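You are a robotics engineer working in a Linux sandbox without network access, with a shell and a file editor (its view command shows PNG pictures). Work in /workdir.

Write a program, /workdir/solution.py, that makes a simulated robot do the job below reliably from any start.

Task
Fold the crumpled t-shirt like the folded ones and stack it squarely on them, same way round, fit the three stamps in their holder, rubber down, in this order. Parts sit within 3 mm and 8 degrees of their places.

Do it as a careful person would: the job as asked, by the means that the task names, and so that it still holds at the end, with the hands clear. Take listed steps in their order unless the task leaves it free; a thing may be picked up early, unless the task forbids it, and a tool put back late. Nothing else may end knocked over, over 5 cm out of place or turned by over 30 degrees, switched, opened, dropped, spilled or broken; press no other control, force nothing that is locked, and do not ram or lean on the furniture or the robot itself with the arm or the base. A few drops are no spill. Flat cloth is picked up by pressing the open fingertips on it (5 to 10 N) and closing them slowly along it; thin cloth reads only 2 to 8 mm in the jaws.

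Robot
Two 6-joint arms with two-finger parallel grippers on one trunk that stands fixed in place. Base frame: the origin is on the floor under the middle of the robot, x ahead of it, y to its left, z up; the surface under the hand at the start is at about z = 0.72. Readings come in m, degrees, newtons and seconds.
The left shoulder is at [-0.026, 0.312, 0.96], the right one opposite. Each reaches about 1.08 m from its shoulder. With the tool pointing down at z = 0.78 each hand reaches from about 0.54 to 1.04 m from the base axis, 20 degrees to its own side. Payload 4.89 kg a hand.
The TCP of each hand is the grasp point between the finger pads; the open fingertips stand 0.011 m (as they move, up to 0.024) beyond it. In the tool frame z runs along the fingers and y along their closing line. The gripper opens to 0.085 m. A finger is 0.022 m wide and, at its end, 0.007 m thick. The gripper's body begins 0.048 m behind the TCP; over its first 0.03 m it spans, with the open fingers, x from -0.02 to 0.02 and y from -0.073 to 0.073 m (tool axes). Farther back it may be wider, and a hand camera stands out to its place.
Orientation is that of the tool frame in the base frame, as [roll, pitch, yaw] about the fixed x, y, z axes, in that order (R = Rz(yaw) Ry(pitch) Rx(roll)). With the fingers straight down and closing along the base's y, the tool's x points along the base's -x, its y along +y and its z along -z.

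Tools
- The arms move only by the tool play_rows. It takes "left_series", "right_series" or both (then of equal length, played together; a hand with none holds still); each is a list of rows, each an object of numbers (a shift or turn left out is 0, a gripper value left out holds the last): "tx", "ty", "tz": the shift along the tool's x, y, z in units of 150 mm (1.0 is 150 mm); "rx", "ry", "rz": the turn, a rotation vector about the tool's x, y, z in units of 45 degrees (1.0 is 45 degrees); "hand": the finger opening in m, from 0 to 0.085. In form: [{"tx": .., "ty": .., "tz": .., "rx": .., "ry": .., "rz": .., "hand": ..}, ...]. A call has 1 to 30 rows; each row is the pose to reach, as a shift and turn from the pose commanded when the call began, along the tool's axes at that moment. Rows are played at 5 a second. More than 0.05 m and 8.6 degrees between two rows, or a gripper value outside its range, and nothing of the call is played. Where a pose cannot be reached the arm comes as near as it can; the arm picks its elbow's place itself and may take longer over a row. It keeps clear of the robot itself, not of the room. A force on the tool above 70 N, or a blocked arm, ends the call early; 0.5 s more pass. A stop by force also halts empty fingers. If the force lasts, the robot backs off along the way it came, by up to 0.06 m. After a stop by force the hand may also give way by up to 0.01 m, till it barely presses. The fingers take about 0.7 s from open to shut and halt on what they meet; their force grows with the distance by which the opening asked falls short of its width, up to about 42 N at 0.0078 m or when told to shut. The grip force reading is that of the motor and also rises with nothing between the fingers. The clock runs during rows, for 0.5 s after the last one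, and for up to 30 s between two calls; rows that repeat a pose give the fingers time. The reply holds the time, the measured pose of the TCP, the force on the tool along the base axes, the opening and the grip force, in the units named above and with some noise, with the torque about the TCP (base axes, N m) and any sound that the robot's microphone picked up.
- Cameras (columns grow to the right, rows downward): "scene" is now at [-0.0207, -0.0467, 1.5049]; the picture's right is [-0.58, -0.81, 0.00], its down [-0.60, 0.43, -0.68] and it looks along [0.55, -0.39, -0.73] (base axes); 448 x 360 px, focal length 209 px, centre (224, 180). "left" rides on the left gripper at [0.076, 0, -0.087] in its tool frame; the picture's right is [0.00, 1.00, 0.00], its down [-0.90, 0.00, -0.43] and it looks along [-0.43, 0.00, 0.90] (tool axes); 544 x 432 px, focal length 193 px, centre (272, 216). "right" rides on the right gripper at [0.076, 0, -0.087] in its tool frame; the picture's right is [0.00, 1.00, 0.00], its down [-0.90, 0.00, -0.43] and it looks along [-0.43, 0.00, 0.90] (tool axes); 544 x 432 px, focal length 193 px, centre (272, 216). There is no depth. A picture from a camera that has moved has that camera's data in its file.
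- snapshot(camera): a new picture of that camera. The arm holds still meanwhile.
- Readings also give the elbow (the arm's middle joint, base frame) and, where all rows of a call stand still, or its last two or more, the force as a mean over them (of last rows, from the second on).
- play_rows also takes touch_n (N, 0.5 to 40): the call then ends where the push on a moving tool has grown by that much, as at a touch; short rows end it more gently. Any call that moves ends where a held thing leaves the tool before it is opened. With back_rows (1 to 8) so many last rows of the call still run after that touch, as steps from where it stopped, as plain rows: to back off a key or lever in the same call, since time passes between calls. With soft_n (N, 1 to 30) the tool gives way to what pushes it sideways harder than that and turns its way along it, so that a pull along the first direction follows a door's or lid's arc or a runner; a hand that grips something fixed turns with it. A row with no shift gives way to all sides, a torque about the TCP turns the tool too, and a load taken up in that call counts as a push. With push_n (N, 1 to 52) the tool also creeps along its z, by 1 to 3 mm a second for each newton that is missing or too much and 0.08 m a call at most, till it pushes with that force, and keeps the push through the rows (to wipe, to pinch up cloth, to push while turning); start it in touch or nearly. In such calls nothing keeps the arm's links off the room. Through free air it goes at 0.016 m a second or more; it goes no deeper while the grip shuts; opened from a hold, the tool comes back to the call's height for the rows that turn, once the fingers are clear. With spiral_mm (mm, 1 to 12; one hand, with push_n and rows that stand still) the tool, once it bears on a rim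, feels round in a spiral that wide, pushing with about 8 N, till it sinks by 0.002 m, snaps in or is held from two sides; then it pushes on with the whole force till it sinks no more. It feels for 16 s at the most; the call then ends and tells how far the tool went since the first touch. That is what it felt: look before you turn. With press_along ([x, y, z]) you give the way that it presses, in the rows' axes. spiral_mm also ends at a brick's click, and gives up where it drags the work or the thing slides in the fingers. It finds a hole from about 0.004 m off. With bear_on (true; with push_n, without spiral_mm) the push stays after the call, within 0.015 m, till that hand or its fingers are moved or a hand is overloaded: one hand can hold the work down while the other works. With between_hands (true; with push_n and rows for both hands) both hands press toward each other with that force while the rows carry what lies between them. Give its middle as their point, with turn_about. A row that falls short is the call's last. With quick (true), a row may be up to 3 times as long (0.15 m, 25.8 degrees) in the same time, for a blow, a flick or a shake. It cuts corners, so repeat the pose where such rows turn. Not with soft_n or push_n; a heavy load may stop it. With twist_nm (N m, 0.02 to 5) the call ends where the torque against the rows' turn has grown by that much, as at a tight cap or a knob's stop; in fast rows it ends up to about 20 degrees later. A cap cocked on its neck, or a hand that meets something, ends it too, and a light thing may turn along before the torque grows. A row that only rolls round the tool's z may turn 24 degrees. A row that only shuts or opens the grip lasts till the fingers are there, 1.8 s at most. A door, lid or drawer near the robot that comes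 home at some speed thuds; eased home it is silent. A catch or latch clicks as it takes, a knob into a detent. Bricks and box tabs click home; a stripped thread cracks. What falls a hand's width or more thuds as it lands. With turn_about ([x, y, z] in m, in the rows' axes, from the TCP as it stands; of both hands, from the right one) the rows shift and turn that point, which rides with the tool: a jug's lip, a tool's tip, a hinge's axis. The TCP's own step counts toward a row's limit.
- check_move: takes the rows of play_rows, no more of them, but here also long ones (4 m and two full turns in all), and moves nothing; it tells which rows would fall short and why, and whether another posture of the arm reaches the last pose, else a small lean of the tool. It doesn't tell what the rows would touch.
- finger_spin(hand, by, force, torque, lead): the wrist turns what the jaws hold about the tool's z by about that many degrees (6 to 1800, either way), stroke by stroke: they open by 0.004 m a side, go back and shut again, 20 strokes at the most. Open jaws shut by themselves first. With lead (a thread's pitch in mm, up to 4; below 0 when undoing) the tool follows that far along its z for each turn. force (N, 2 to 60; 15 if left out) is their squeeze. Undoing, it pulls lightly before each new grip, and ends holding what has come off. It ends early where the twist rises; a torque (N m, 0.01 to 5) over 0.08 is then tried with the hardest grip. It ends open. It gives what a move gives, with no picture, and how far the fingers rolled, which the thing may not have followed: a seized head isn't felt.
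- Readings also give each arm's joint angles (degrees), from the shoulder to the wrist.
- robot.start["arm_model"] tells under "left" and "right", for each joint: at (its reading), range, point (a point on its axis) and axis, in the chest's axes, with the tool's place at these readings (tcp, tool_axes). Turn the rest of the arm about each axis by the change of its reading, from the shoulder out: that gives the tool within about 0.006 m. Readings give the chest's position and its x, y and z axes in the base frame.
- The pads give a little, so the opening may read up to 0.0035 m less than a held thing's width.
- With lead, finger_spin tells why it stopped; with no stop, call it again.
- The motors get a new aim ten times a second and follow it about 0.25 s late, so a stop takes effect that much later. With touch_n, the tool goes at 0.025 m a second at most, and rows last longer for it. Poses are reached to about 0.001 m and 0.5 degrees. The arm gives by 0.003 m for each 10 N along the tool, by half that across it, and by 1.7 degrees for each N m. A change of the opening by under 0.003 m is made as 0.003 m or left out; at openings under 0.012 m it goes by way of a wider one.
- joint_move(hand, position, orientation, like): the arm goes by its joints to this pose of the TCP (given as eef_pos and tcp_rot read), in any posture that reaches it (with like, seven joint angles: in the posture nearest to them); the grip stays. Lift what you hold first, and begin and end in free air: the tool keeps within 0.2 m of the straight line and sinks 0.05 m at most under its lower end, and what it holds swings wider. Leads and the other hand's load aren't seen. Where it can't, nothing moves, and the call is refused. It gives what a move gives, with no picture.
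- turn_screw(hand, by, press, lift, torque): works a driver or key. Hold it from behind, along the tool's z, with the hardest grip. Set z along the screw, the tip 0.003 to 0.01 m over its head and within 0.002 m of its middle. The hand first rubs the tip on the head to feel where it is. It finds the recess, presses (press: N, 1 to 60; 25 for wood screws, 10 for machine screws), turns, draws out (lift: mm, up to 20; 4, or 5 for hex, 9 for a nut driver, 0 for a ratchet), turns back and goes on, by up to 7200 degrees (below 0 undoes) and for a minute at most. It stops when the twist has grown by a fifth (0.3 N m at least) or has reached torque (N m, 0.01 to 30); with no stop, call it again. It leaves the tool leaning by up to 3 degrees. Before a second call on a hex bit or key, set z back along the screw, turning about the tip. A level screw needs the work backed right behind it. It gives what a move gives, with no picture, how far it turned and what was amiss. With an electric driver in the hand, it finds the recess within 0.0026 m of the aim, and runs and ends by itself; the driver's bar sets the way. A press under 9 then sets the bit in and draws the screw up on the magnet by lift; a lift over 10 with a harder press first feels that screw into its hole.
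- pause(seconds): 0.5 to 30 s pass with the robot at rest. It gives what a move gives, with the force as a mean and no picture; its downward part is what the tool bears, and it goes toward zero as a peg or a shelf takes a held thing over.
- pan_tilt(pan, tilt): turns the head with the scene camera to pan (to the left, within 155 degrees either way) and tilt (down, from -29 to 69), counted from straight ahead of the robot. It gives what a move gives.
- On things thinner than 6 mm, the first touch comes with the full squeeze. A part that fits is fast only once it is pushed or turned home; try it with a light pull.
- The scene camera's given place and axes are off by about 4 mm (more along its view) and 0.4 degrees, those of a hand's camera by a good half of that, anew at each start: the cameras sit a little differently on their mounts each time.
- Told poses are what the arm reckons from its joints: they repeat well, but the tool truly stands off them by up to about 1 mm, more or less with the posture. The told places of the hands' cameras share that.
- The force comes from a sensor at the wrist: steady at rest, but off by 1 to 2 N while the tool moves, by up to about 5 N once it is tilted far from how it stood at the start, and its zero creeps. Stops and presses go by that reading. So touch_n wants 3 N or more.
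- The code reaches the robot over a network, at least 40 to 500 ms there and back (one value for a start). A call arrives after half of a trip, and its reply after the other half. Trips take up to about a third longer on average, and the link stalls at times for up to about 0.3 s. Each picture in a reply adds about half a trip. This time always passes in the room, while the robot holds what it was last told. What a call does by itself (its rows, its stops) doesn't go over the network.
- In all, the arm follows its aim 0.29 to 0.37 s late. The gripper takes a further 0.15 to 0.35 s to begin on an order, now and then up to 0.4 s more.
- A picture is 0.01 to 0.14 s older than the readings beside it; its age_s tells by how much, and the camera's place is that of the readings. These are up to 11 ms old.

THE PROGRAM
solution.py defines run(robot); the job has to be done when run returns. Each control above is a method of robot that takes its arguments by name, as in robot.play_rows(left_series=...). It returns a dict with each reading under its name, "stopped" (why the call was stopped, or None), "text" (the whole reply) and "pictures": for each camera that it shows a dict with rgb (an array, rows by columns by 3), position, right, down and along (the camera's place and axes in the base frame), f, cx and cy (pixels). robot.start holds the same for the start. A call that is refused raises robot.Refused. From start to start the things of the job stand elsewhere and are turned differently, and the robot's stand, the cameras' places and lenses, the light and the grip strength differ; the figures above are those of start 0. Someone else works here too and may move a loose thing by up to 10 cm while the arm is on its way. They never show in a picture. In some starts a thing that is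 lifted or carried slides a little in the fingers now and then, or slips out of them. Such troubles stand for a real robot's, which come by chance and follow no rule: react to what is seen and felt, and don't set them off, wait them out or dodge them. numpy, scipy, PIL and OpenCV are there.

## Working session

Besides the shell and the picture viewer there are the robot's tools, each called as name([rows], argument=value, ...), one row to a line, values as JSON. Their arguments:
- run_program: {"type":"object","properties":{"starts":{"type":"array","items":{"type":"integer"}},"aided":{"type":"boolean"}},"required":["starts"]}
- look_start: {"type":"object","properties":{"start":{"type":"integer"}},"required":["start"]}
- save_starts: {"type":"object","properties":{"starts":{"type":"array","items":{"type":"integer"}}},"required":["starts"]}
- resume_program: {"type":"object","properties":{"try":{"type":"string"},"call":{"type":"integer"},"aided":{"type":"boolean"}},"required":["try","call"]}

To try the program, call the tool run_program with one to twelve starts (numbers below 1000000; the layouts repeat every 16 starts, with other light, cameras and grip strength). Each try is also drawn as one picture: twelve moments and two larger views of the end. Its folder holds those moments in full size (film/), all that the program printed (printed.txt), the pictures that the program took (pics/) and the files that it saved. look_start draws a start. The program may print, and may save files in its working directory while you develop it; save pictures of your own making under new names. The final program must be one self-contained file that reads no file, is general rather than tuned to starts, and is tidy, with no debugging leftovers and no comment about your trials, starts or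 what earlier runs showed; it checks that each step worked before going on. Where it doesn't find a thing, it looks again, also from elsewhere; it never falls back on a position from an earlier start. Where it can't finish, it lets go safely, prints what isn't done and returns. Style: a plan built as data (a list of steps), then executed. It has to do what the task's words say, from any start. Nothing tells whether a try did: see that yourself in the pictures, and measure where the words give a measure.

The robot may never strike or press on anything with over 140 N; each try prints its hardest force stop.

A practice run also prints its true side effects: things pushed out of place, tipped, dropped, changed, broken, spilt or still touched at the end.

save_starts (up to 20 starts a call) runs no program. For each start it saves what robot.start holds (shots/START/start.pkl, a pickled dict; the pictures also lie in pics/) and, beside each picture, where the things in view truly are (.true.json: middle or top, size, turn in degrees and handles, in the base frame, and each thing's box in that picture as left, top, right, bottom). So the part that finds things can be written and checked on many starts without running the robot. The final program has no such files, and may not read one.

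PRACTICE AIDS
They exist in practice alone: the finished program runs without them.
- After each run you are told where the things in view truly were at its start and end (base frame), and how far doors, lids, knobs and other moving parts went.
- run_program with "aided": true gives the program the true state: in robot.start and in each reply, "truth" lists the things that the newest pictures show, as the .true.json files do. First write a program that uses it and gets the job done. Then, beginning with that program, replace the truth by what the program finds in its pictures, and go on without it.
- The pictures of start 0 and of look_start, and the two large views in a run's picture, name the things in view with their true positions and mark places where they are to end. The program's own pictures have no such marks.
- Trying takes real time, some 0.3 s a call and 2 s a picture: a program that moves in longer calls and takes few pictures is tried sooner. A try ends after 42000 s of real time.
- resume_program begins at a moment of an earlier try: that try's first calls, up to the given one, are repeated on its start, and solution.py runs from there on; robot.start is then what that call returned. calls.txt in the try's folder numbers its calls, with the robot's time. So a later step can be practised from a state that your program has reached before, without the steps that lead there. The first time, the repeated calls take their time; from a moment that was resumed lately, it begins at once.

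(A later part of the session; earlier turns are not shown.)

```bash
cd /workdir; wc -l src/*; cat src/j_stamps.py
```

```text
   320 src/a_base.py
   147 src/b_see.py
    95 src/c_parts.py
   190 src/c_shirt.py
   102 src/d_room.py
   243 src/e_ways.py
   133 src/f_worker.py
   109 src/g_find.py
   282 src/h_spread.py
   263 src/i_fold.py
   145 src/j_stamps.py
    46 src/k_plan.py
  2075 total


# ---------------------------------------------------------------- steps: fitting the stamps

TIP_HEIGHT = 0.016
FINGER_PLAY = 0.014


def from_holder(work, place):
    return np.max(abs(unplaced(place[:2], work.holder)) - HOLDER_SIZE / 2)


def floor_at(work, place):
    return RIM_Z if from_holder(work, place) < 0 else TABLE_Z


def free_spot(work, *margins):
    """The spot nearest to the holder at which a stamp stands clear of everything, and within these margins."""
    room, points = work.room, work.room.grid.points
    stamps = [norm(points - spot) - 0.085 for spots in work.stamps_near.values() for spot in spots]
    reach = 0.2 - abs(reach_to(points) - 0.58)
    free = np.min([room.clear_depth - 0.06, room.tall_distance - 0.16, reach, *stamps, *margins], 0)
    return points.reshape(-1, 2)[np.argmax(np.minimum(free, 0) - 0.02 * norm(points - work.holder[:2]))]


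def room_for_grip(work, views, stamp, place, yaw, width):
    """The margin of the open fingers to what stands round the stamp, and of the gripper's body to the pile."""
    grid = views[0].grid
    standing = sum(view.blue() | view.wooden() & ~view.orange() for view in views) == len(views)
    own = abs(unplaced(grid.points, place)) < np.ptp(stamp.shape[0], axis=0) / 2 + 0.004
    fingers = [(x, side * (width + FINGER_PLAY + y) / 2) for x in (-0.011, 0, 0.011) for y in (0, 0.022) for side in (1, -1)]
    free = -grid.read(grid.depth(grid.opened(standing & ~own.all(-1), 0.003)), placed(fingers, (*place[:2], yaw)), -1)
    body = placed([(x, y) for x in (-0.08, 0.02) for y in (-0.07, 0, 0.07)], (*place[:2], yaw))
    return 2 * min(free.min(), 0.02) - 0.01 * np.sum(from_pile(work, body) < 0.01)


def lowest_path(work, stamp, start, end):
    """A waypoint, and the height at which the stamp then passes the holder, the other stamps and the pile."""
    vias = (start + end) / 2 + Grid((-0.2, -0.2), (0.21, 0.21), 0.025).points.reshape(-1, 2)
    paths = np.vstack([np.linspace(start, vias, 12), np.linspace(vias, end, 12)])

    def too_near(distances, wanted):
        return distances.min(0) < min(wanted, distances[0, 0] - 0.002, distances[-1, 0] - 0.002)

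    heights = np.full(len(vias), RIM_Z + 0.013)
    for name in {rest.name for rest in STAMPS} - {stamp.name}:
        spots = work.stamps_near.get(name)
        heights[np.any([too_near(norm(paths - spot), 0.072) for spot in spots], 0) if spots else ...] = PILE_Z + 0.005
    heights[too_near(from_pile(work, paths), 0.06)] = PILE_Z + 0.07
    astray = too_near(work.room.tall_distance_at(paths), 0.15)
    best = np.argmin(heights + astray + 0.05 * (norm(vias - start) + norm(vias - end)))
    return vias[best], heights[best]


def stamp_way(work, stamp, place, views, spot, floor):
    """The best way from a grip on the stamp down to a spot on this floor, where it stands square with the holder."""
    via, height = lowest_path(work, stamp, place[:2], spot)
    path, first = [place[:2], place[:2], via, spot, spot, spot], floor_at(work, place)
    tips = TIP_HEIGHT + vec(first, *[height + 0.005 * (first > TABLE_Z)] * 3, floor + 0.017, floor)
    tracks, merits = [], []
    for angle, width in stamp.widths.items():
        merit = room_for_grip(work, views, stamp, place, place[2] + angle, width)
        for turn in wrap(work.holder[2] - place[2] + np.arange(0, 360, stamp.symmetry)):
            yaws = place[2] + angle + turn * vec(0, 0, 0.5, 1, 1, 1)
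            tracks.append([pose(path, tips + fingertip(width) - fingertip(0), yaws)])
            merits.append(merit)
    way = best_way(work.room, tracks, vec(*merits), may_lean=False)
    if way.margin < ENOUGH - 0.02:
        raise Setback(f"the {stamp.name} stamp is out of reach")
    return way


def grip_stamp(work, stamp, place, way):
    (hand, poses), = way.poses.items()
    width = stamp.widths[min(stamp.widths, key=lambda angle: abs(wrap(poses[0, 3] - place[2] - angle, 180)))]
    work.travel({hand: raised(poses[0], 0.045)}, {hand: width + FINGER_PLAY})
    view = work.view(hand, place[:2], floor_at(work, place) + STAMP_HEIGHT, 0.04, 0.001)
    mark_near(view, stamp, place[:2], 0.012)
    work.move(Leg({hand: raised(poses[0], 0.022)}, 0.1))
    if cut_short(work.play(Leg({hand: poses[0]}, 0.03), touch_n=7)):
        raise Setback("a finger met something beside the stamp")
    work.way = way
    work.move(grip_leg([hand], width - 0.01))
    if abs(work.gap(hand) + 0.001 - width) > 0.004:
        raise Setback(f"the fingers do not hold the {stamp.name} stamp squarely")


def set_down(work, way, in_pocket):
    """Sets the stamp down, and feels round for the pocket if it seems to rest on a rim."""
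    (hand, poses), = way.poses.items()
    work.carry(*legs_of(way.poses, 0.1, 0, 1), *legs_of(way.poses, GENTLE, 1, 3), *legs_of(way.poses, 0.1, 3, 4))
    work.play(Leg({hand: raised(poses[-1], -0.006)}, 0.015), touch_n=5)
    if in_pocket and work.pose(hand)[2] > poses[-1, 2] + 0.003:
        work.play(Leg({hand: work.aim(hand)}), push_n=12, spiral_mm=7)
    if not work.holds(hand):
        raise Setback("the stamp slipped out of the fingers")
    work.release(FINGER_PLAY)


def pressed_home(work, stamp, hand):
    """Presses on the stamp in its pocket with shut fingers, and tells whether its top is as low as it should be."""
    seated = pose(placed(stamp.pocket, work.holder), POCKET_Z + STAMP_HEIGHT + fingertip(0), work.pose(hand)[3])
    work.move(Leg({hand: raised(seated, 0.04)}, GENTLE), grip_leg([hand], 0.0), Leg({hand: raised(seated, 0.012)}, 0.1))
    work.play(Leg({hand: raised(seated, -0.008)}, 0.015), touch_n=8)
    height = work.pose(hand)[2] - seated[2]
    work.move(Leg({hand: raised(seated, 0.05)}, GENTLE))
    return abs(height) < 0.0025


def move_stamp(work, stamp, place, views, spot, floor):
    """Takes the stamp from its place to the spot, and tells which hand did."""
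    way = stamp_way(work, stamp, place, views, spot, floor)
    grip_stamp(work, stamp, place, way)
    set_down(work, way, floor == POCKET_Z)
    work.room.note([place[:2]], [spot])
    work.stamps_near[stamp.name] = [spot]
    return next(iter(way.poses))


def fit_stamp(work, stamp):
    """Fits a stamp in its pocket; one that may be leaning on the holder is first stood on the table."""
    place, views = find_stamp(work, stamp)
    if from_holder(work, place) < 0.025:
        move_stamp(work, stamp, place, views, free_spot(work), TABLE_Z)
        place, views = find_stamp(work, stamp)
    hand = move_stamp(work, stamp, place, views, placed(stamp.pocket, work.holder), POCKET_Z)
    if not pressed_home(work, stamp, hand):
        raise Setback(f"the {stamp.name} stamp does not sit in its pocket")


def make_room(work):
    """Where the table is tight for folding the shirt, sets aside the stamps that stand in the way."""
    room, grid = work.room, work.room.grid
    if work.flat_places[1][0] > 0.003:
        return
    find_holder(work)
    spots = [find_stamp(work, stamp)[0][:2] for stamp in STAMPS]
    room.note(taken=spots)
    places, _ = places_to_fold(room, work.pile)
    room.note(put=spots)
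    needed = grid.depth(joined([grid.inside(placed(FOLDING_ROOM, place)) for place in places[:5]], grid))
    for stamp, spot in zip(STAMPS, spots):
        if grid.read(needed, spot) > -0.045:
            move_stamp(work, stamp, *find_stamp(work, stamp), free_spot(work, -needed - 0.1), TABLE_Z)
    work.flat_places = places_to_fold(room, work.pile)
```

```bash
cd /workdir; cat src/c_parts.py; cat src/k_plan.py
```

```text
# ---------------------------------------------------------------- the stamps and their holder
# The holder's own x runs across it. A stamp's own x lies the same way when it sits in its pocket.

def rectangle(length, width):
    return resampled(np.array([(1, 1), (-1, 1), (-1, -1), (1, -1)]) * (length / 2, width / 2), 0.002)


def circle(width):
    return resampled(heading(np.arange(0, 360, 5)) * width / 2, 0.002)


Stamp = namedtuple("Stamp", "name mark shape widths symmetry pocket")
STAMPS = (Stamp("square", View.red, rectangle(0.044, 0.044), {0: 0.044, 90: 0.044}, 90, vec(0, 0.075)),
          Stamp("round", View.yellow, circle(0.048), dict.fromkeys(range(0, 180, 15), 0.048), 15, vec(0, -0.005)),
          Stamp("oblong", View.green, rectangle(0.056, 0.03), {0: 0.03, 90: 0.056}, 180, vec(0, -0.08)))
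STAMP_HEIGHT = 0.032
HOLDER_SIZE = vec(0.0755, 0.2235)
RIM_Z, POCKET_Z = 0.733, 0.7255


def aligned(shape, grid, mask, place, reaches=(0.015, 0.01, 0.006, 0.004, 0.003, 0.002, 0.002)):
    """The shape moved onto the mask's outline: its place, its scale and the share of it that fits."""
    own, own_normals = shape
    outline, outline_normals = grid.outline(mask, 0.001)
    tree = cKDTree(np.hstack([outline, 0.004 * outline_normals]))
    place, scale = np.array(place, float), 1.0
    for reach in reaches:
        arms, normals = turned(own * scale, place[2]), turned(own_normals, place[2])
        distance, index = tree.query(np.hstack([place[:2] + arms, 0.004 * normals]))
        weights = np.maximum(1 - (distance / reach) ** 2, 0)
        misses = np.sum((outline[index] - place[:2] - arms) * normals, -1)
        slopes = np.column_stack([normals, np.sum(turned(arms, 90) * normals, -1), np.sum(arms * normals, -1)])
        weighted = slopes.T * weights
        step = np.linalg.solve(weighted @ slopes + np.diag([0.1, 0.1, 1e-3, 2e-3]), weighted @ misses)
        place += vec(*step[:2], np.degrees(step[2]))
        scale *= 1 + step[3]
    return place, scale, np.mean(distance < 0.002)


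def holder_in(view, near):
    """The holder's place, either way round."""
    grid = view.grid
    pieces = blobs(grid, grid.opened(view.orange(), 0.002), 0.002)
    if pieces:
        core = min(pieces, key=lambda piece: norm(grid.points[piece] - near).min())
        table = np.median(view.red_blue[grid.ring(core, 0.015, 0.04) & view.seen])
        tinted = view.seen & (view.red_blue > 0.6 * table + 0.4 * np.median(view.red_blue[core]))
        mask = max(blobs(grid, grid.opened(tinted, 0.002)), key=lambda piece: (piece & core).sum())
        guesses = [box_round(grid.points[part]) for part in (mask, core)]
        place, scale, share = max((aligned(rectangle(*HOLDER_SIZE), grid, mask, guess) for guess in guesses),
                                  key=lambda fit: fit[2])
        if share > 0.6 and abs(scale - 1) < 0.05:
            return place
    raise Setback("the holder is not in view")


def pockets_matched(view, place):
    """The holder's place, turned the way round in which the pockets' rims lie on edges in the picture."""
    shades = cv2.GaussianBlur(view.light, (0, 0), 2.0)
    edges = np.hypot(*np.gradient(shades))
    rims = np.vstack([stamp.shape[0] + 0.001 * stamp.shape[1] + stamp.pocket for stamp in STAMPS])
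    return max((place, place + (0, 0, 180)), key=lambda way: np.sqrt(view.grid.read(edges, placed(rims, way))).mean())


def marks_in(view, stamp):
    """The places where the stamp's mark shows on wood."""
    grid, wood = view.grid, view.wooden() & ~view.red() & ~view.orange()
    marks = blobs(grid, grid.opened(stamp.mark(view), 0.001), 0.00004)[:20]
    return [grid.points[mark].mean(0) for mark in marks
            if grid.area(mark) < 0.0012 and wood[grid.ring(mark, 0.003, 0.007)].mean() > 0.6]


def mark_near(view, stamp, near, within):
    for mark in marks_in(view, stamp):
        if norm(mark - near) < within:
            return mark
    raise Setback(f"the {stamp.name} stamp is not where it was seen")


def stamp_in(view, stamp, near):
    """The stamp's place, from the outline of its top."""
    grid, middle = view.grid, mark_near(view, stamp, near, 0.04)
    distance, mark = norm(grid.points - middle), stamp.mark(view)
    wood = (distance < 0.019) & ~grid.grown(mark, 0.002) & view.wooden()
    top = view.seen & (view.red_blue > np.median(view.red_blue[wood]) - 0.22)
    top &= view.red_green < np.median(view.red_green[wood]) + 0.13
    top = ndimage.binary_fill_holes(top | grid.grown(mark & (distance < 0.018), 0.001) | (distance < 0.01))
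    top = min(blobs(grid, grid.opened(top & (distance < 0.042), 0.003)), key=lambda piece: distance[piece].min())
    fits = [aligned(stamp.shape, grid, top, (*middle, angle)) for angle in range(0, stamp.symmetry, 30)]
    place, scale, share = max(fits, key=lambda fit: fit[2])
    if share < 0.5 or abs(scale - 1) > 0.12:
        raise Setback(f"the {stamp.name} stamp's outline is unclear")
    return place


# ---------------------------------------------------------------- the plan

Step = namedtuple("Step", "name action arguments needs attempts", defaults=((), None, 4))

PLAN = [
    Step("survey the tables", survey, attempts=3),
    Step("make room to fold", make_room, needs="survey the tables", attempts=2),
    Step("spread the shirt out on its face", spread_shirt, needs="survey the tables", attempts=8),
    Step("fold in one side", fold_side, (1,), "spread the shirt out on its face"),
    Step("fold in the other side", fold_side, (-1,), "fold in one side"),
    Step("fold the hem end over", fold_across, needs="fold in the other side"),
    Step("stack the shirt on the pile", stack_shirt, needs="fold the hem end over"),
    Step("square it up", square_up, needs="stack the shirt on the pile", attempts=2),
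    Step("pat it smooth", pat_down, needs="stack the shirt on the pile", attempts=2),
    Step("check the stack", check_stack, needs="stack the shirt on the pile"),
    Step("measure the holder", find_holder, needs="survey the tables", attempts=3),
    *(Step(f"fit the {stamp.name} stamp", fit_stamp, (stamp,), "measure the holder", 6) for stamp in STAMPS),
    Step("take the hands clear", Worker.travel, ({},), attempts=2),
]
REDO_FROM, REDOS = 2, 3


def run(robot):
    """Works through the plan; a step that fails is tried again, and a spoilt shirt is folded anew."""
    work, done, failures, redos, index = Worker(robot), {None}, Counter(), 0, 0
    while index < len(PLAN):
        step = PLAN[index]
        if step.needs not in done or failures[step.name] >= step.attempts:
            index += 1
            continue
        try:
            work.setbacks = failures[step.name]
            step.action(work, *step.arguments)
            done.add(step.name)
            index += 1
        except Setback as setback:
            print(f"{step.name}: {setback}")
            failures[step.name] += 1
            work.let_go()
            if isinstance(setback, Spoilt) and redos < REDOS:
                done -= {later.name for later in PLAN[REDO_FROM:]}
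                failures, redos, index = Counter(), redos + 1, REDO_FROM
    missing = [step.name for step in PLAN if step.name not in done]
    print("Not done: " + "; ".join(missing) if missing else "All steps are done.")
```

```bash
cd /workdir; cat src/a_base.py src/b_see.py
```

```text
import contextlib
import itertools
from collections import Counter, namedtuple

import cv2
import numpy as np
from scipy import ndimage
from scipy.spatial import cKDTree
from scipy.spatial.transform import Rotation

HANDS = ("left", "right")
TABLE_Z = 0.72
OPEN, EMPTY_GAP = 0.085, 0.0006


class Setback(Exception):
    """An action did not work out; the scene has to be looked at anew."""


class Spoilt(Setback):
    """What earlier steps had achieved is lost."""


# ---------------------------------------------------------------- geometry

def vec(*numbers):
    return np.array(numbers, float)


def norm(v):
    return np.linalg.norm(v, axis=-1)


def unit(v):
    v = np.asarray(v, float)
    return v / np.maximum(norm(v), 1e-9)[..., None]


def dot(a, b):
    return np.einsum("...i,...i", a, b)[..., None]


def heading(degrees):
    angle = np.radians(degrees)
    return np.stack([np.cos(angle), np.sin(angle)], -1)


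def level(degrees):
    return np.concatenate([heading(degrees), np.zeros(np.shape(degrees) + (1,))], -1)


def bearing(v):
    v = np.asarray(v)
    return np.degrees(np.arctan2(v[..., 1], v[..., 0]))


def wrap(degrees, period=360.0):
    return (degrees + period / 2) % period - period / 2


def turned(points, degrees):
    points = np.asarray(points, float)
    c, s = np.cos(np.radians(degrees)), np.sin(np.radians(degrees))
    x, y = points[..., 0], points[..., 1]
    return np.stack([c * x - s * y, s * x + c * y], -1)


def placed(points, place):
    """Points of a flat thing's own frame in the base frame; place is (x, y, degrees)."""
    place = np.asarray(place, float)
    return turned(points, place[..., 2]) + place[..., :2]


def unplaced(points, place):
    return turned(np.asarray(points) - place[:2], -place[2])


def mirrored(side):
    """The outline that has this side and its mirror image."""
    return np.vstack([side, np.multiply(side[::-1], (1, -1))])


def other(hand):
    return HANDS[hand == "left"]


# ---------------------------------------------------------------- the arms' build
# A pose is (x, y, z, yaw, lean x, lean y). At yaw 0 the fingers close along the base's y;
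# the lean, in degrees, is the way in which they point off the vertical.

SIDE = {"left": 1.0, "right": -1.0}
ARM_FOOT = {hand: vec(0.06, 0.42 * SIDE[hand]) for hand in HANDS}
SHOULDER_Z, UPPER_ARM, FOREARM = 0.96, 0.425, 0.392
WRIST_ASIDE, WRIST_AHEAD, TOOL_LENGTH = 0.134, 0.1, 0.242
STRETCH_LIMIT = 0.80
STRETCH_LEAST = 0.165
ROLL_LIMIT = 163.0
LINK_RADII = vec(0.02, 0.02, 0.037, 0.041, 0.045, 0.045, 0.09, 0.05, 0.097)
TRUNK = np.array([[(0.14, -0.55, 0.785), (0.14, 0.55, 0.785)], [(-0.086, 0, 0.8), (-0.086, 0, 1.5)]])
TRUNK_RADII = vec(0.035, 0.07)


def pose(xy, z, yaw=0.0, lean=(0.0, 0.0)):
    xy, lean = np.asarray(xy, float), np.asarray(lean, float)
    return np.stack(np.broadcast_arrays(xy[..., 0], xy[..., 1], z, yaw, lean[..., 0], lean[..., 1]), -1)


def raised(p, by):
    return p + vec(0, 0, by, 0, 0, 0)


def tool_axes(p):
    tilt = Rotation.from_rotvec([p[5], -p[4], 0], degrees=True)
    return (tilt * Rotation.from_euler("z", p[3], degrees=True)).as_matrix() @ np.diag([-1.0, 1.0, -1.0])


def pointing(p):
    tilt = np.radians(norm(p[..., 4:]))[..., None]
    return np.concatenate([unit(p[..., 4:]) * np.sin(tilt), -np.cos(tilt)], -1)


def fingertip(gap):
    """How far the fingertips stand beyond the TCP at this opening."""
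    return 0.011 + 0.94 * (np.sqrt(0.05715 ** 2 - (gap / 2 - 0.005) ** 2) - 0.0431)


Posture = namedtuple("Posture", "stretch swing joints")


def posture(hand, p):
    """How far the arm is stretched and swung at poses p, and its joints from the TCP to the elbow."""
    along = pointing(p)
    wrist = p[..., :3] - TOOL_LENGTH * along
    out = wrist[..., :2] - ARM_FOOT[hand]
    swing = bearing(out) + SIDE[hand] * np.degrees(np.arcsin(WRIST_ASIDE / np.maximum(norm(out), WRIST_ASIDE)))
    aside = level(swing - 90 * SIDE[hand])
    knuckle = wrist - WRIST_AHEAD * SIDE[hand] * unit(np.cross(aside, along))
    forearm_end = knuckle - WRIST_ASIDE * aside
    shoulder = np.append(ARM_FOOT[hand], SHOULDER_Z)
    stretch = norm(forearm_end - shoulder)
    line = unit(forearm_end - shoulder)
    ahead = np.minimum((stretch ** 2 + UPPER_ARM ** 2 - FOREARM ** 2) / (2 * stretch), UPPER_ARM)[..., None]
    elbow = shoulder + ahead * line + np.sqrt(UPPER_ARM ** 2 - ahead ** 2) * SIDE[hand] * np.cross(aside, line)
    return Posture(stretch, swing, np.stack([p[..., :3], wrist, knuckle, forearm_end, elbow], -2))


def within_reach(hand, p):
    """The poses p, leaning outwards or inwards as far as it takes to reach them."""
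    p = np.array(p, float)
    outwards, most = unit(p[..., :2] - ARM_FOOT[hand]), np.interp(p[..., 2], (0.77, 0.8, 1.05), (35, 55, 80))
    for _ in range(24):
        stretch, lean = posture(hand, p).stretch, np.sum(p[..., 4:] * outwards, -1)
        far, near = (stretch > STRETCH_LIMIT - 0.01) & (lean < most), (stretch < STRETCH_LEAST + 0.015) & (lean > -25)
        if not np.any(far | near):
            break
        p[..., 4:] += outwards * (5.0 * far - 5.0 * near)[..., None]
    return p


def reach_to(points):
    """The distance of points from the foot of the nearer arm."""
    return np.min([norm(points - foot) for foot in ARM_FOOT.values()], 0)


def roll(hand, p):
    """The last joint's turn from the middle of its range."""
    return p[..., 3] - posture(hand, p).swing


def arm_links(hand, p):
    """The ends of capsules that cover the arm, from the jaws and the camera to the shoulder."""
    _, swing, joints = posture(hand, p)
    tcp, wrist, knuckle, forearm_end, elbow = np.moveaxis(joints, -2, 0)
    along, aside, back = pointing(p), level(swing - 90 * SIDE[hand]), level(p[..., 3] + 180)
    back = unit(back - along * dot(back, along))
    jaws, lens, across = tcp - 0.03 * along, tcp - 0.1 * along, 0.05 * np.cross(along, back)
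    shoulder = np.broadcast_to(np.append(ARM_FOOT[hand], SHOULDER_Z), tcp.shape)
    ends = [(jaws - across, jaws + across), (lens, lens + 0.075 * back), (tcp - 0.09 * along, wrist - 0.04 * along),
            (wrist, knuckle), (knuckle, forearm_end), (forearm_end, elbow), (elbow, elbow + 0.16 * aside),
            (elbow + 0.144 * aside, shoulder + 0.144 * aside), (shoulder + 0.135 * aside, shoulder)]
    return np.stack([np.stack(pair, -2) for pair in ends], -3)


def capsules_apart(first, first_radii, second, second_radii):
    """The least gap between two sets of capsules."""
    (a, a_end), (b, b_end) = np.moveaxis(first[..., None, :, :], -2, 0), np.moveaxis(second[..., None, :, :, :], -2, 0)
    u, v, w = a_end - a, b_end - b, a - b
    uu, vv, uv, uw, vw = dot(u, u), dot(v, v), dot(u, v), dot(u, w), dot(v, w)
    s = np.clip((uv * vw - vv * uw) / (uu * vv - uv ** 2 + 1e-12), 0, 1)
    t = np.clip((uv * s + vw) / vv, 0, 1)
    s = np.clip((uv * t - uw) / uu, 0, 1)
    return (norm(w + s * u - t * v) - first_radii[:, None] - second_radii).min((-1, -2))


def arms_apart(left, right):
    return capsules_apart(arm_links("left", left), LINK_RADII, arm_links("right", right), LINK_RADII) - 0.021


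def clear_of_itself(links):
    """The gap of an arm to the trunk, and of its hand to its own upper arm."""
    trunk = capsules_apart(links[..., :7, :, :], LINK_RADII[:7], TRUNK, TRUNK_RADII)
    own = capsules_apart(links[..., :3, :, :], LINK_RADII[:3], links[..., 7:, :, :], LINK_RADII[7:])
    return np.minimum(trunk, own) - 0.008


# ---------------------------------------------------------------- moving

ROW_TIME = 0.2
FAST, BRISK, GENTLE = 0.55, 0.35, 0.2

Leg = namedtuple("Leg", "poses speed gaps", defaults=(FAST, {}))


def grip_leg(hands, gap):
    return Leg({}, gaps={hand: gap for hand in hands})


class Arms:
    """Plays legs of motion, given as poses in the base frame, and keeps the newest readings."""

    def __init__(self, robot):
        self.robot = robot
        self.readings = robot.start
        self.balances = {}

    def call(self, control, **arguments):
        try:
            reply = getattr(self.robot, control)(**arguments)
        except self.robot.Refused as refusal:
            raise Setback(f"{control} was refused: {refusal}") from refusal
        if "left_eef_pos" in reply:
            self.readings = reply
        return reply

    def snapshot(self, camera):
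        return {**self.call("snapshot", camera=camera)["pictures"][camera], "balance": self.balances.get(camera, 0)}

    def gap(self, hand):
        return self.readings[hand + "_finger_gap"]

    def holds(self, hand):
        return self.gap(hand) > EMPTY_GAP and self.readings[hand + "_grasp_force"] > 1.5

    def force(self, hand):
        return vec(*self.readings[hand + "_contact_force"])

    def pose(self, hand):
        position = self.readings[hand + "_eef_pos"]
        axes = Rotation.from_euler("xyz", self.readings[hand + "_tcp_rot"], degrees=True).as_matrix()
        lean = unit(axes[:2, 2]) * np.degrees(np.arctan2(norm(axes[:2, 2]), -axes[2, 2]))
        upright = Rotation.from_rotvec([-lean[1], lean[0], 0], degrees=True).as_matrix() @ axes
        p = pose(position[:2], position[2], bearing(-upright[:2, 0]), lean)
        p[3] += wrap(roll(hand, p)) - roll(hand, p)
        return p

    def aim(self, hand):
        """The pose that the hand is told to hold: where it is, plus what the arm gives under a push."""
        push = self.force(hand)[2]
        return raised(self.pose(hand), -0.0003 * push if push > 3 else 0.0)

    def rows(self, legs, quick):
        """The legs as rows for each hand; motion eases in and out wherever the hands rest."""
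        hands = [hand for hand in HANDS if any(hand in leg.poses or hand in leg.gaps for leg in legs)]
        first = np.array([self.aim(hand) for hand in hands])
        here, stations = first, []
        for moving, group in itertools.groupby(legs, lambda leg: bool(leg.poses)):
            group = list(group)
            if not moving:
                stations += [(here, leg.gaps) for leg in group]
                continue
            knots, times = [here], [0.0]
            for leg in group:
                here = np.array([leg.poses.get(hand, p) for hand, p in zip(hands, here)])
                change = here - knots[-1]
                turn = (abs(change[:, 3]) + norm(change[:, 4:])).max() / (110.0 if quick else 40.0)
                times.append(times[-1] + max(norm(change[:, :3]).max() / leg.speed, turn, 1e-3))
                knots.append(here)
            paces = np.ones(int(np.ceil(times[-1] / ROW_TIME + 1.1)))
            paces[0], paces[-1] = 0.55, 0.35
            for time in np.cumsum(paces) / paces.sum() * times[-1]:
                i = min(np.searchsorted(times, time), len(group)) - 1
                share = (time - times[i]) / (times[i + 1] - times[i])
                gaps = {hand: gap for leg in group[:i + 1] for hand, gap in leg.gaps.items()}
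                stations.append((knots[i] + share * (knots[i + 1] - knots[i]), gaps))
        series = {}
        for k, hand in enumerate(hands):
            axes = tool_axes(first[k])
            series[hand + "_series"] = []
            for poses, gaps in stations:
                shift = axes.T @ (poses[k, :3] - first[k, :3]) / 0.15
                turn = Rotation.from_matrix(axes.T @ tool_axes(poses[k])).as_rotvec(degrees=True) / 45
                row = dict(zip(("tx", "ty", "tz", "rx", "ry", "rz"), np.round([*shift, *turn], 6).tolist()))
                if hand in gaps:
                    row["hand"] = float(gaps[hand])
                series[hand + "_series"].append(row)
        return series

    def play(self, *legs, **options):
        """Plays the legs in one call where they fit into one, and returns the last reply."""
        series = self.rows(legs, quick=not options)
        count = len(next(iter(series.values())))
        if count > 30:
            if len(legs) == 1:
                halfway = {hand: (self.pose(hand) + p) / 2 for hand, p in legs[0].poses.items()}
                legs = (legs[0]._replace(poses=halfway), legs[0])
            reply = self.play(*legs[:len(legs) // 2], **options)
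            return reply if cut_short(reply) else self.play(*legs[len(legs) // 2:], **options)
        if not options and any(long_rows(rows) for rows in series.values()):
            options = {"quick": True}
        return self.call("play_rows", **series, **options)


def long_rows(rows):
    steps = np.diff([[0.0] * 6] + [list(row.values())[:6] for row in rows], axis=0)
    return norm(steps[:, :3]).max() * 0.15 > 0.049 or norm(steps[:, 3:]).max() * 45 > 8.4


def cut_short(reply):
    return bool(reply["stopped"]) or "out of reach" in reply["text"]


# ---------------------------------------------------------------- seeing

SHIRT_TINT = vec(-0.305, 0, 0.075)


class Grid:
    """A square-celled map of the table's plane: rows run along x, columns along y."""

    def __init__(self, low, high, cell):
        self.low, self.cell = np.asarray(low, float), cell
        axes = [np.arange(a, b, cell) for a, b in zip(low, high)]
        self.points = np.stack(np.meshgrid(*axes, indexing="ij"), -1)

    def read(self, values, points, outside=0.0):
        index = np.moveaxis((np.asarray(points) - self.low) / self.cell, -1, 0)
        found = ndimage.map_coordinates(np.asarray(values, np.float32), index.reshape(2, -1), order=1, cval=outside)
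        return found.reshape(index.shape[1:])

    def depth(self, mask):
        """Distance to the mask's border: positive inside, negative outside."""
        inside, outside = (cv2.distanceTransform(m.astype(np.uint8), cv2.DIST_L2, 5) for m in (mask, ~mask))
        return (np.minimum(inside, 1e4) - np.minimum(outside, 1e4) + np.where(mask, -0.5, 0.5)) * self.cell

    def grown(self, mask, by):
        return self.depth(mask) > -by

    def opened(self, mask, by):
        return mask & self.grown(self.depth(mask) > by, by + self.cell)

    def closed(self, mask, by):
        return ~self.opened(~mask, by)

    def ring(self, mask, inner, outer):
        return abs(self.depth(mask) + (inner + outer) / 2) < (outer - inner) / 2

    def inside(self, corners):
        cells = np.round((corners - self.low) / self.cell).astype(np.int32)
        return cv2.fillPoly(np.zeros(self.points.shape[:2], np.uint8), [cells[:, ::-1].copy()], 1) > 0

    def area(self, mask):
        return mask.sum() * self.cell ** 2

    def outline(self, mask, spacing=0.004):
        contours, _ = cv2.findContours(mask.astype(np.uint8), cv2.RETR_EXTERNAL, cv2.CHAIN_APPROX_NONE)
        ring = max(contours, key=cv2.contourArea)[:, 0, ::-1] * self.cell + self.low
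        points, normals = resampled(ndimage.gaussian_filter1d(ring, 1.0, axis=0, mode="wrap"), spacing)
        return points + normals * self.cell / 2, normals


def resampled(ring, spacing):
    """Evenly spaced points round a closed line, anticlockwise, and their outward normals."""
    following = np.roll(ring, -1, axis=0)
    if np.sum(ring[:, 0] * following[:, 1] - ring[:, 1] * following[:, 0]) < 0:
        ring = ring[::-1]
    ring = np.vstack([ring, ring[:1]])
    run = np.append(0, np.cumsum(norm(np.diff(ring, axis=0))))
    at = np.linspace(0, run[-1], max(8, int(run[-1] / spacing)), endpoint=False)
    points = np.stack([np.interp(at, run, ring[:, k]) for k in (0, 1)], -1)
    return points, turned(unit(np.roll(points, -1, axis=0) - np.roll(points, 1, axis=0)), -90)


def project(picture, xy, z):
    offset = np.concatenate([xy, np.broadcast_to(z, xy.shape[:-1])[..., None]], -1) - picture["position"]
    depth = np.maximum(offset @ picture["along"], 1e-4)
    return (picture["cx"] - 0.5 + picture["f"] * (offset @ picture["right"]) / depth,
            picture["cy"] - 0.5 + picture["f"] * (offset @ picture["down"]) / depth)


class View:
    """A picture laid on one level, as if seen from straight above. A hand's gap masks its fingers."""

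    def __init__(self, picture, grid, z, gap=None):
        self.picture, self.grid, self.z = picture, grid, z
        self.u, self.v = u, v = project(picture, grid.points, z)
        rows, columns = picture["rgb"].shape[:2]
        self.seen = (u > 1) & (v > 1) & (u < columns - 2) & (v < rows - 2)
        if gap is not None:
            aside, below = abs(u - picture["cx"]) / picture["f"], (v - picture["cy"]) / picture["f"]
            finger = 4.0 * gap - 0.05
            self.seen &= ~((below > 0.05) & (aside > finger) & (aside < finger + 0.37))
            self.seen &= ~((below > 0.31) & (aside > finger)) & (below < 0.62)
        self.rgb = self.laid(cv2.GaussianBlur(np.asarray(picture["rgb"], np.float32), (0, 0), 0.6))
        red, green, blue = np.moveaxis(np.log(self.rgb + 4) + np.float32(picture.get("balance", 0)), -1, 0)
        self.light, self.red_blue, self.red_green, self.green_blue = green, red - blue, red - green, green - blue

    def laid(self, image):
        return cv2.remap(image, self.u.astype(np.float32), self.v.astype(np.float32), cv2.INTER_LINEAR)

    def blue(self):
        return self.seen & (self.red_blue < -0.17) & (self.green_blue < 0.07)

    def red(self):
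        return self.seen & (self.red_green > 0.45) & (self.green_blue < 0.35)

    def green(self):
        return self.seen & (self.red_green < -0.08) & (self.green_blue > 0.16)

    def yellow(self):
        return self.seen & (self.green_blue - 1.5 * self.red_green > 0.3) & (self.red_green > -0.05)

    def orange(self):
        glaring = (self.rgb[..., 0] > 250) & (self.red_green > 0.25) & (self.red_blue > 0.65)
        return self.seen & (glaring | (self.red_green > 0.3) & (self.green_blue > 0.42) & (self.red_blue > 0.88))

    def wooden(self):
        return self.seen & (self.red_blue > 0.47)

    def plain(self):
        """Wide, even stretches that are neither cloth, nor floor, nor the robot's dark base."""
        shades = cv2.GaussianBlur(np.log(np.asarray(self.picture["rgb"], np.float32) + 10), (0, 0), 1.5)
        shades = np.dstack([shades[..., 1], 1.5 * (shades[..., 0] - shades[..., 2])])
        slope = np.sqrt(np.sum(np.square(np.gradient(shades, axis=(0, 1))), (0, 3)))
        even = self.seen & (self.laid(slope) < 0.015) & ~self.blue() & ~self.wooden()
        even &= self.light > np.percentile(np.append(self.light[self.seen], 0), 90) - 0.85
        return joined(blobs(self.grid, self.grid.opened(even, 0.012), 0.03), self.grid)


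def colour_balance(views):
    """What has to be added to one camera's log colours to give the shirts in its views their usual tint."""
    tints = np.vstack([np.dstack([view.red_green, 0 * view.light, -view.green_blue])[view.grid.opened(view.blue(), 0.02)]
                       for view in views])
    return np.clip(SHIRT_TINT - np.median(tints, 0), -0.1, 0.1) if len(tints) > 150 else np.zeros(3)


def blobs(grid, mask, least_area=0.0):
    """The mask's connected parts, the largest first."""
    labels, _ = ndimage.label(mask)
    areas = np.bincount(labels.ravel())[1:] * grid.cell ** 2
    return [labels == i + 1 for i in np.argsort(-areas) if areas[i] >= least_area]


def joined(pieces, grid):
    return sum(pieces, np.zeros(grid.points.shape[:2], bool))


def hull(mask):
    filled = np.zeros(mask.shape, np.uint8)
    if mask.any():
        cv2.fillConvexPoly(filled, cv2.convexHull(np.int32(np.argwhere(mask)[:, ::-1])), 1)
    return filled > 0


def box_round(points):
    """The place of the smallest rectangle round the points, with its x along the short side."""
    middle, size, angle = cv2.minAreaRect(np.float32(points * 1000))
    return vec(*np.divide(middle, 1000), angle + 90 * (size[0] > size[1]))
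```

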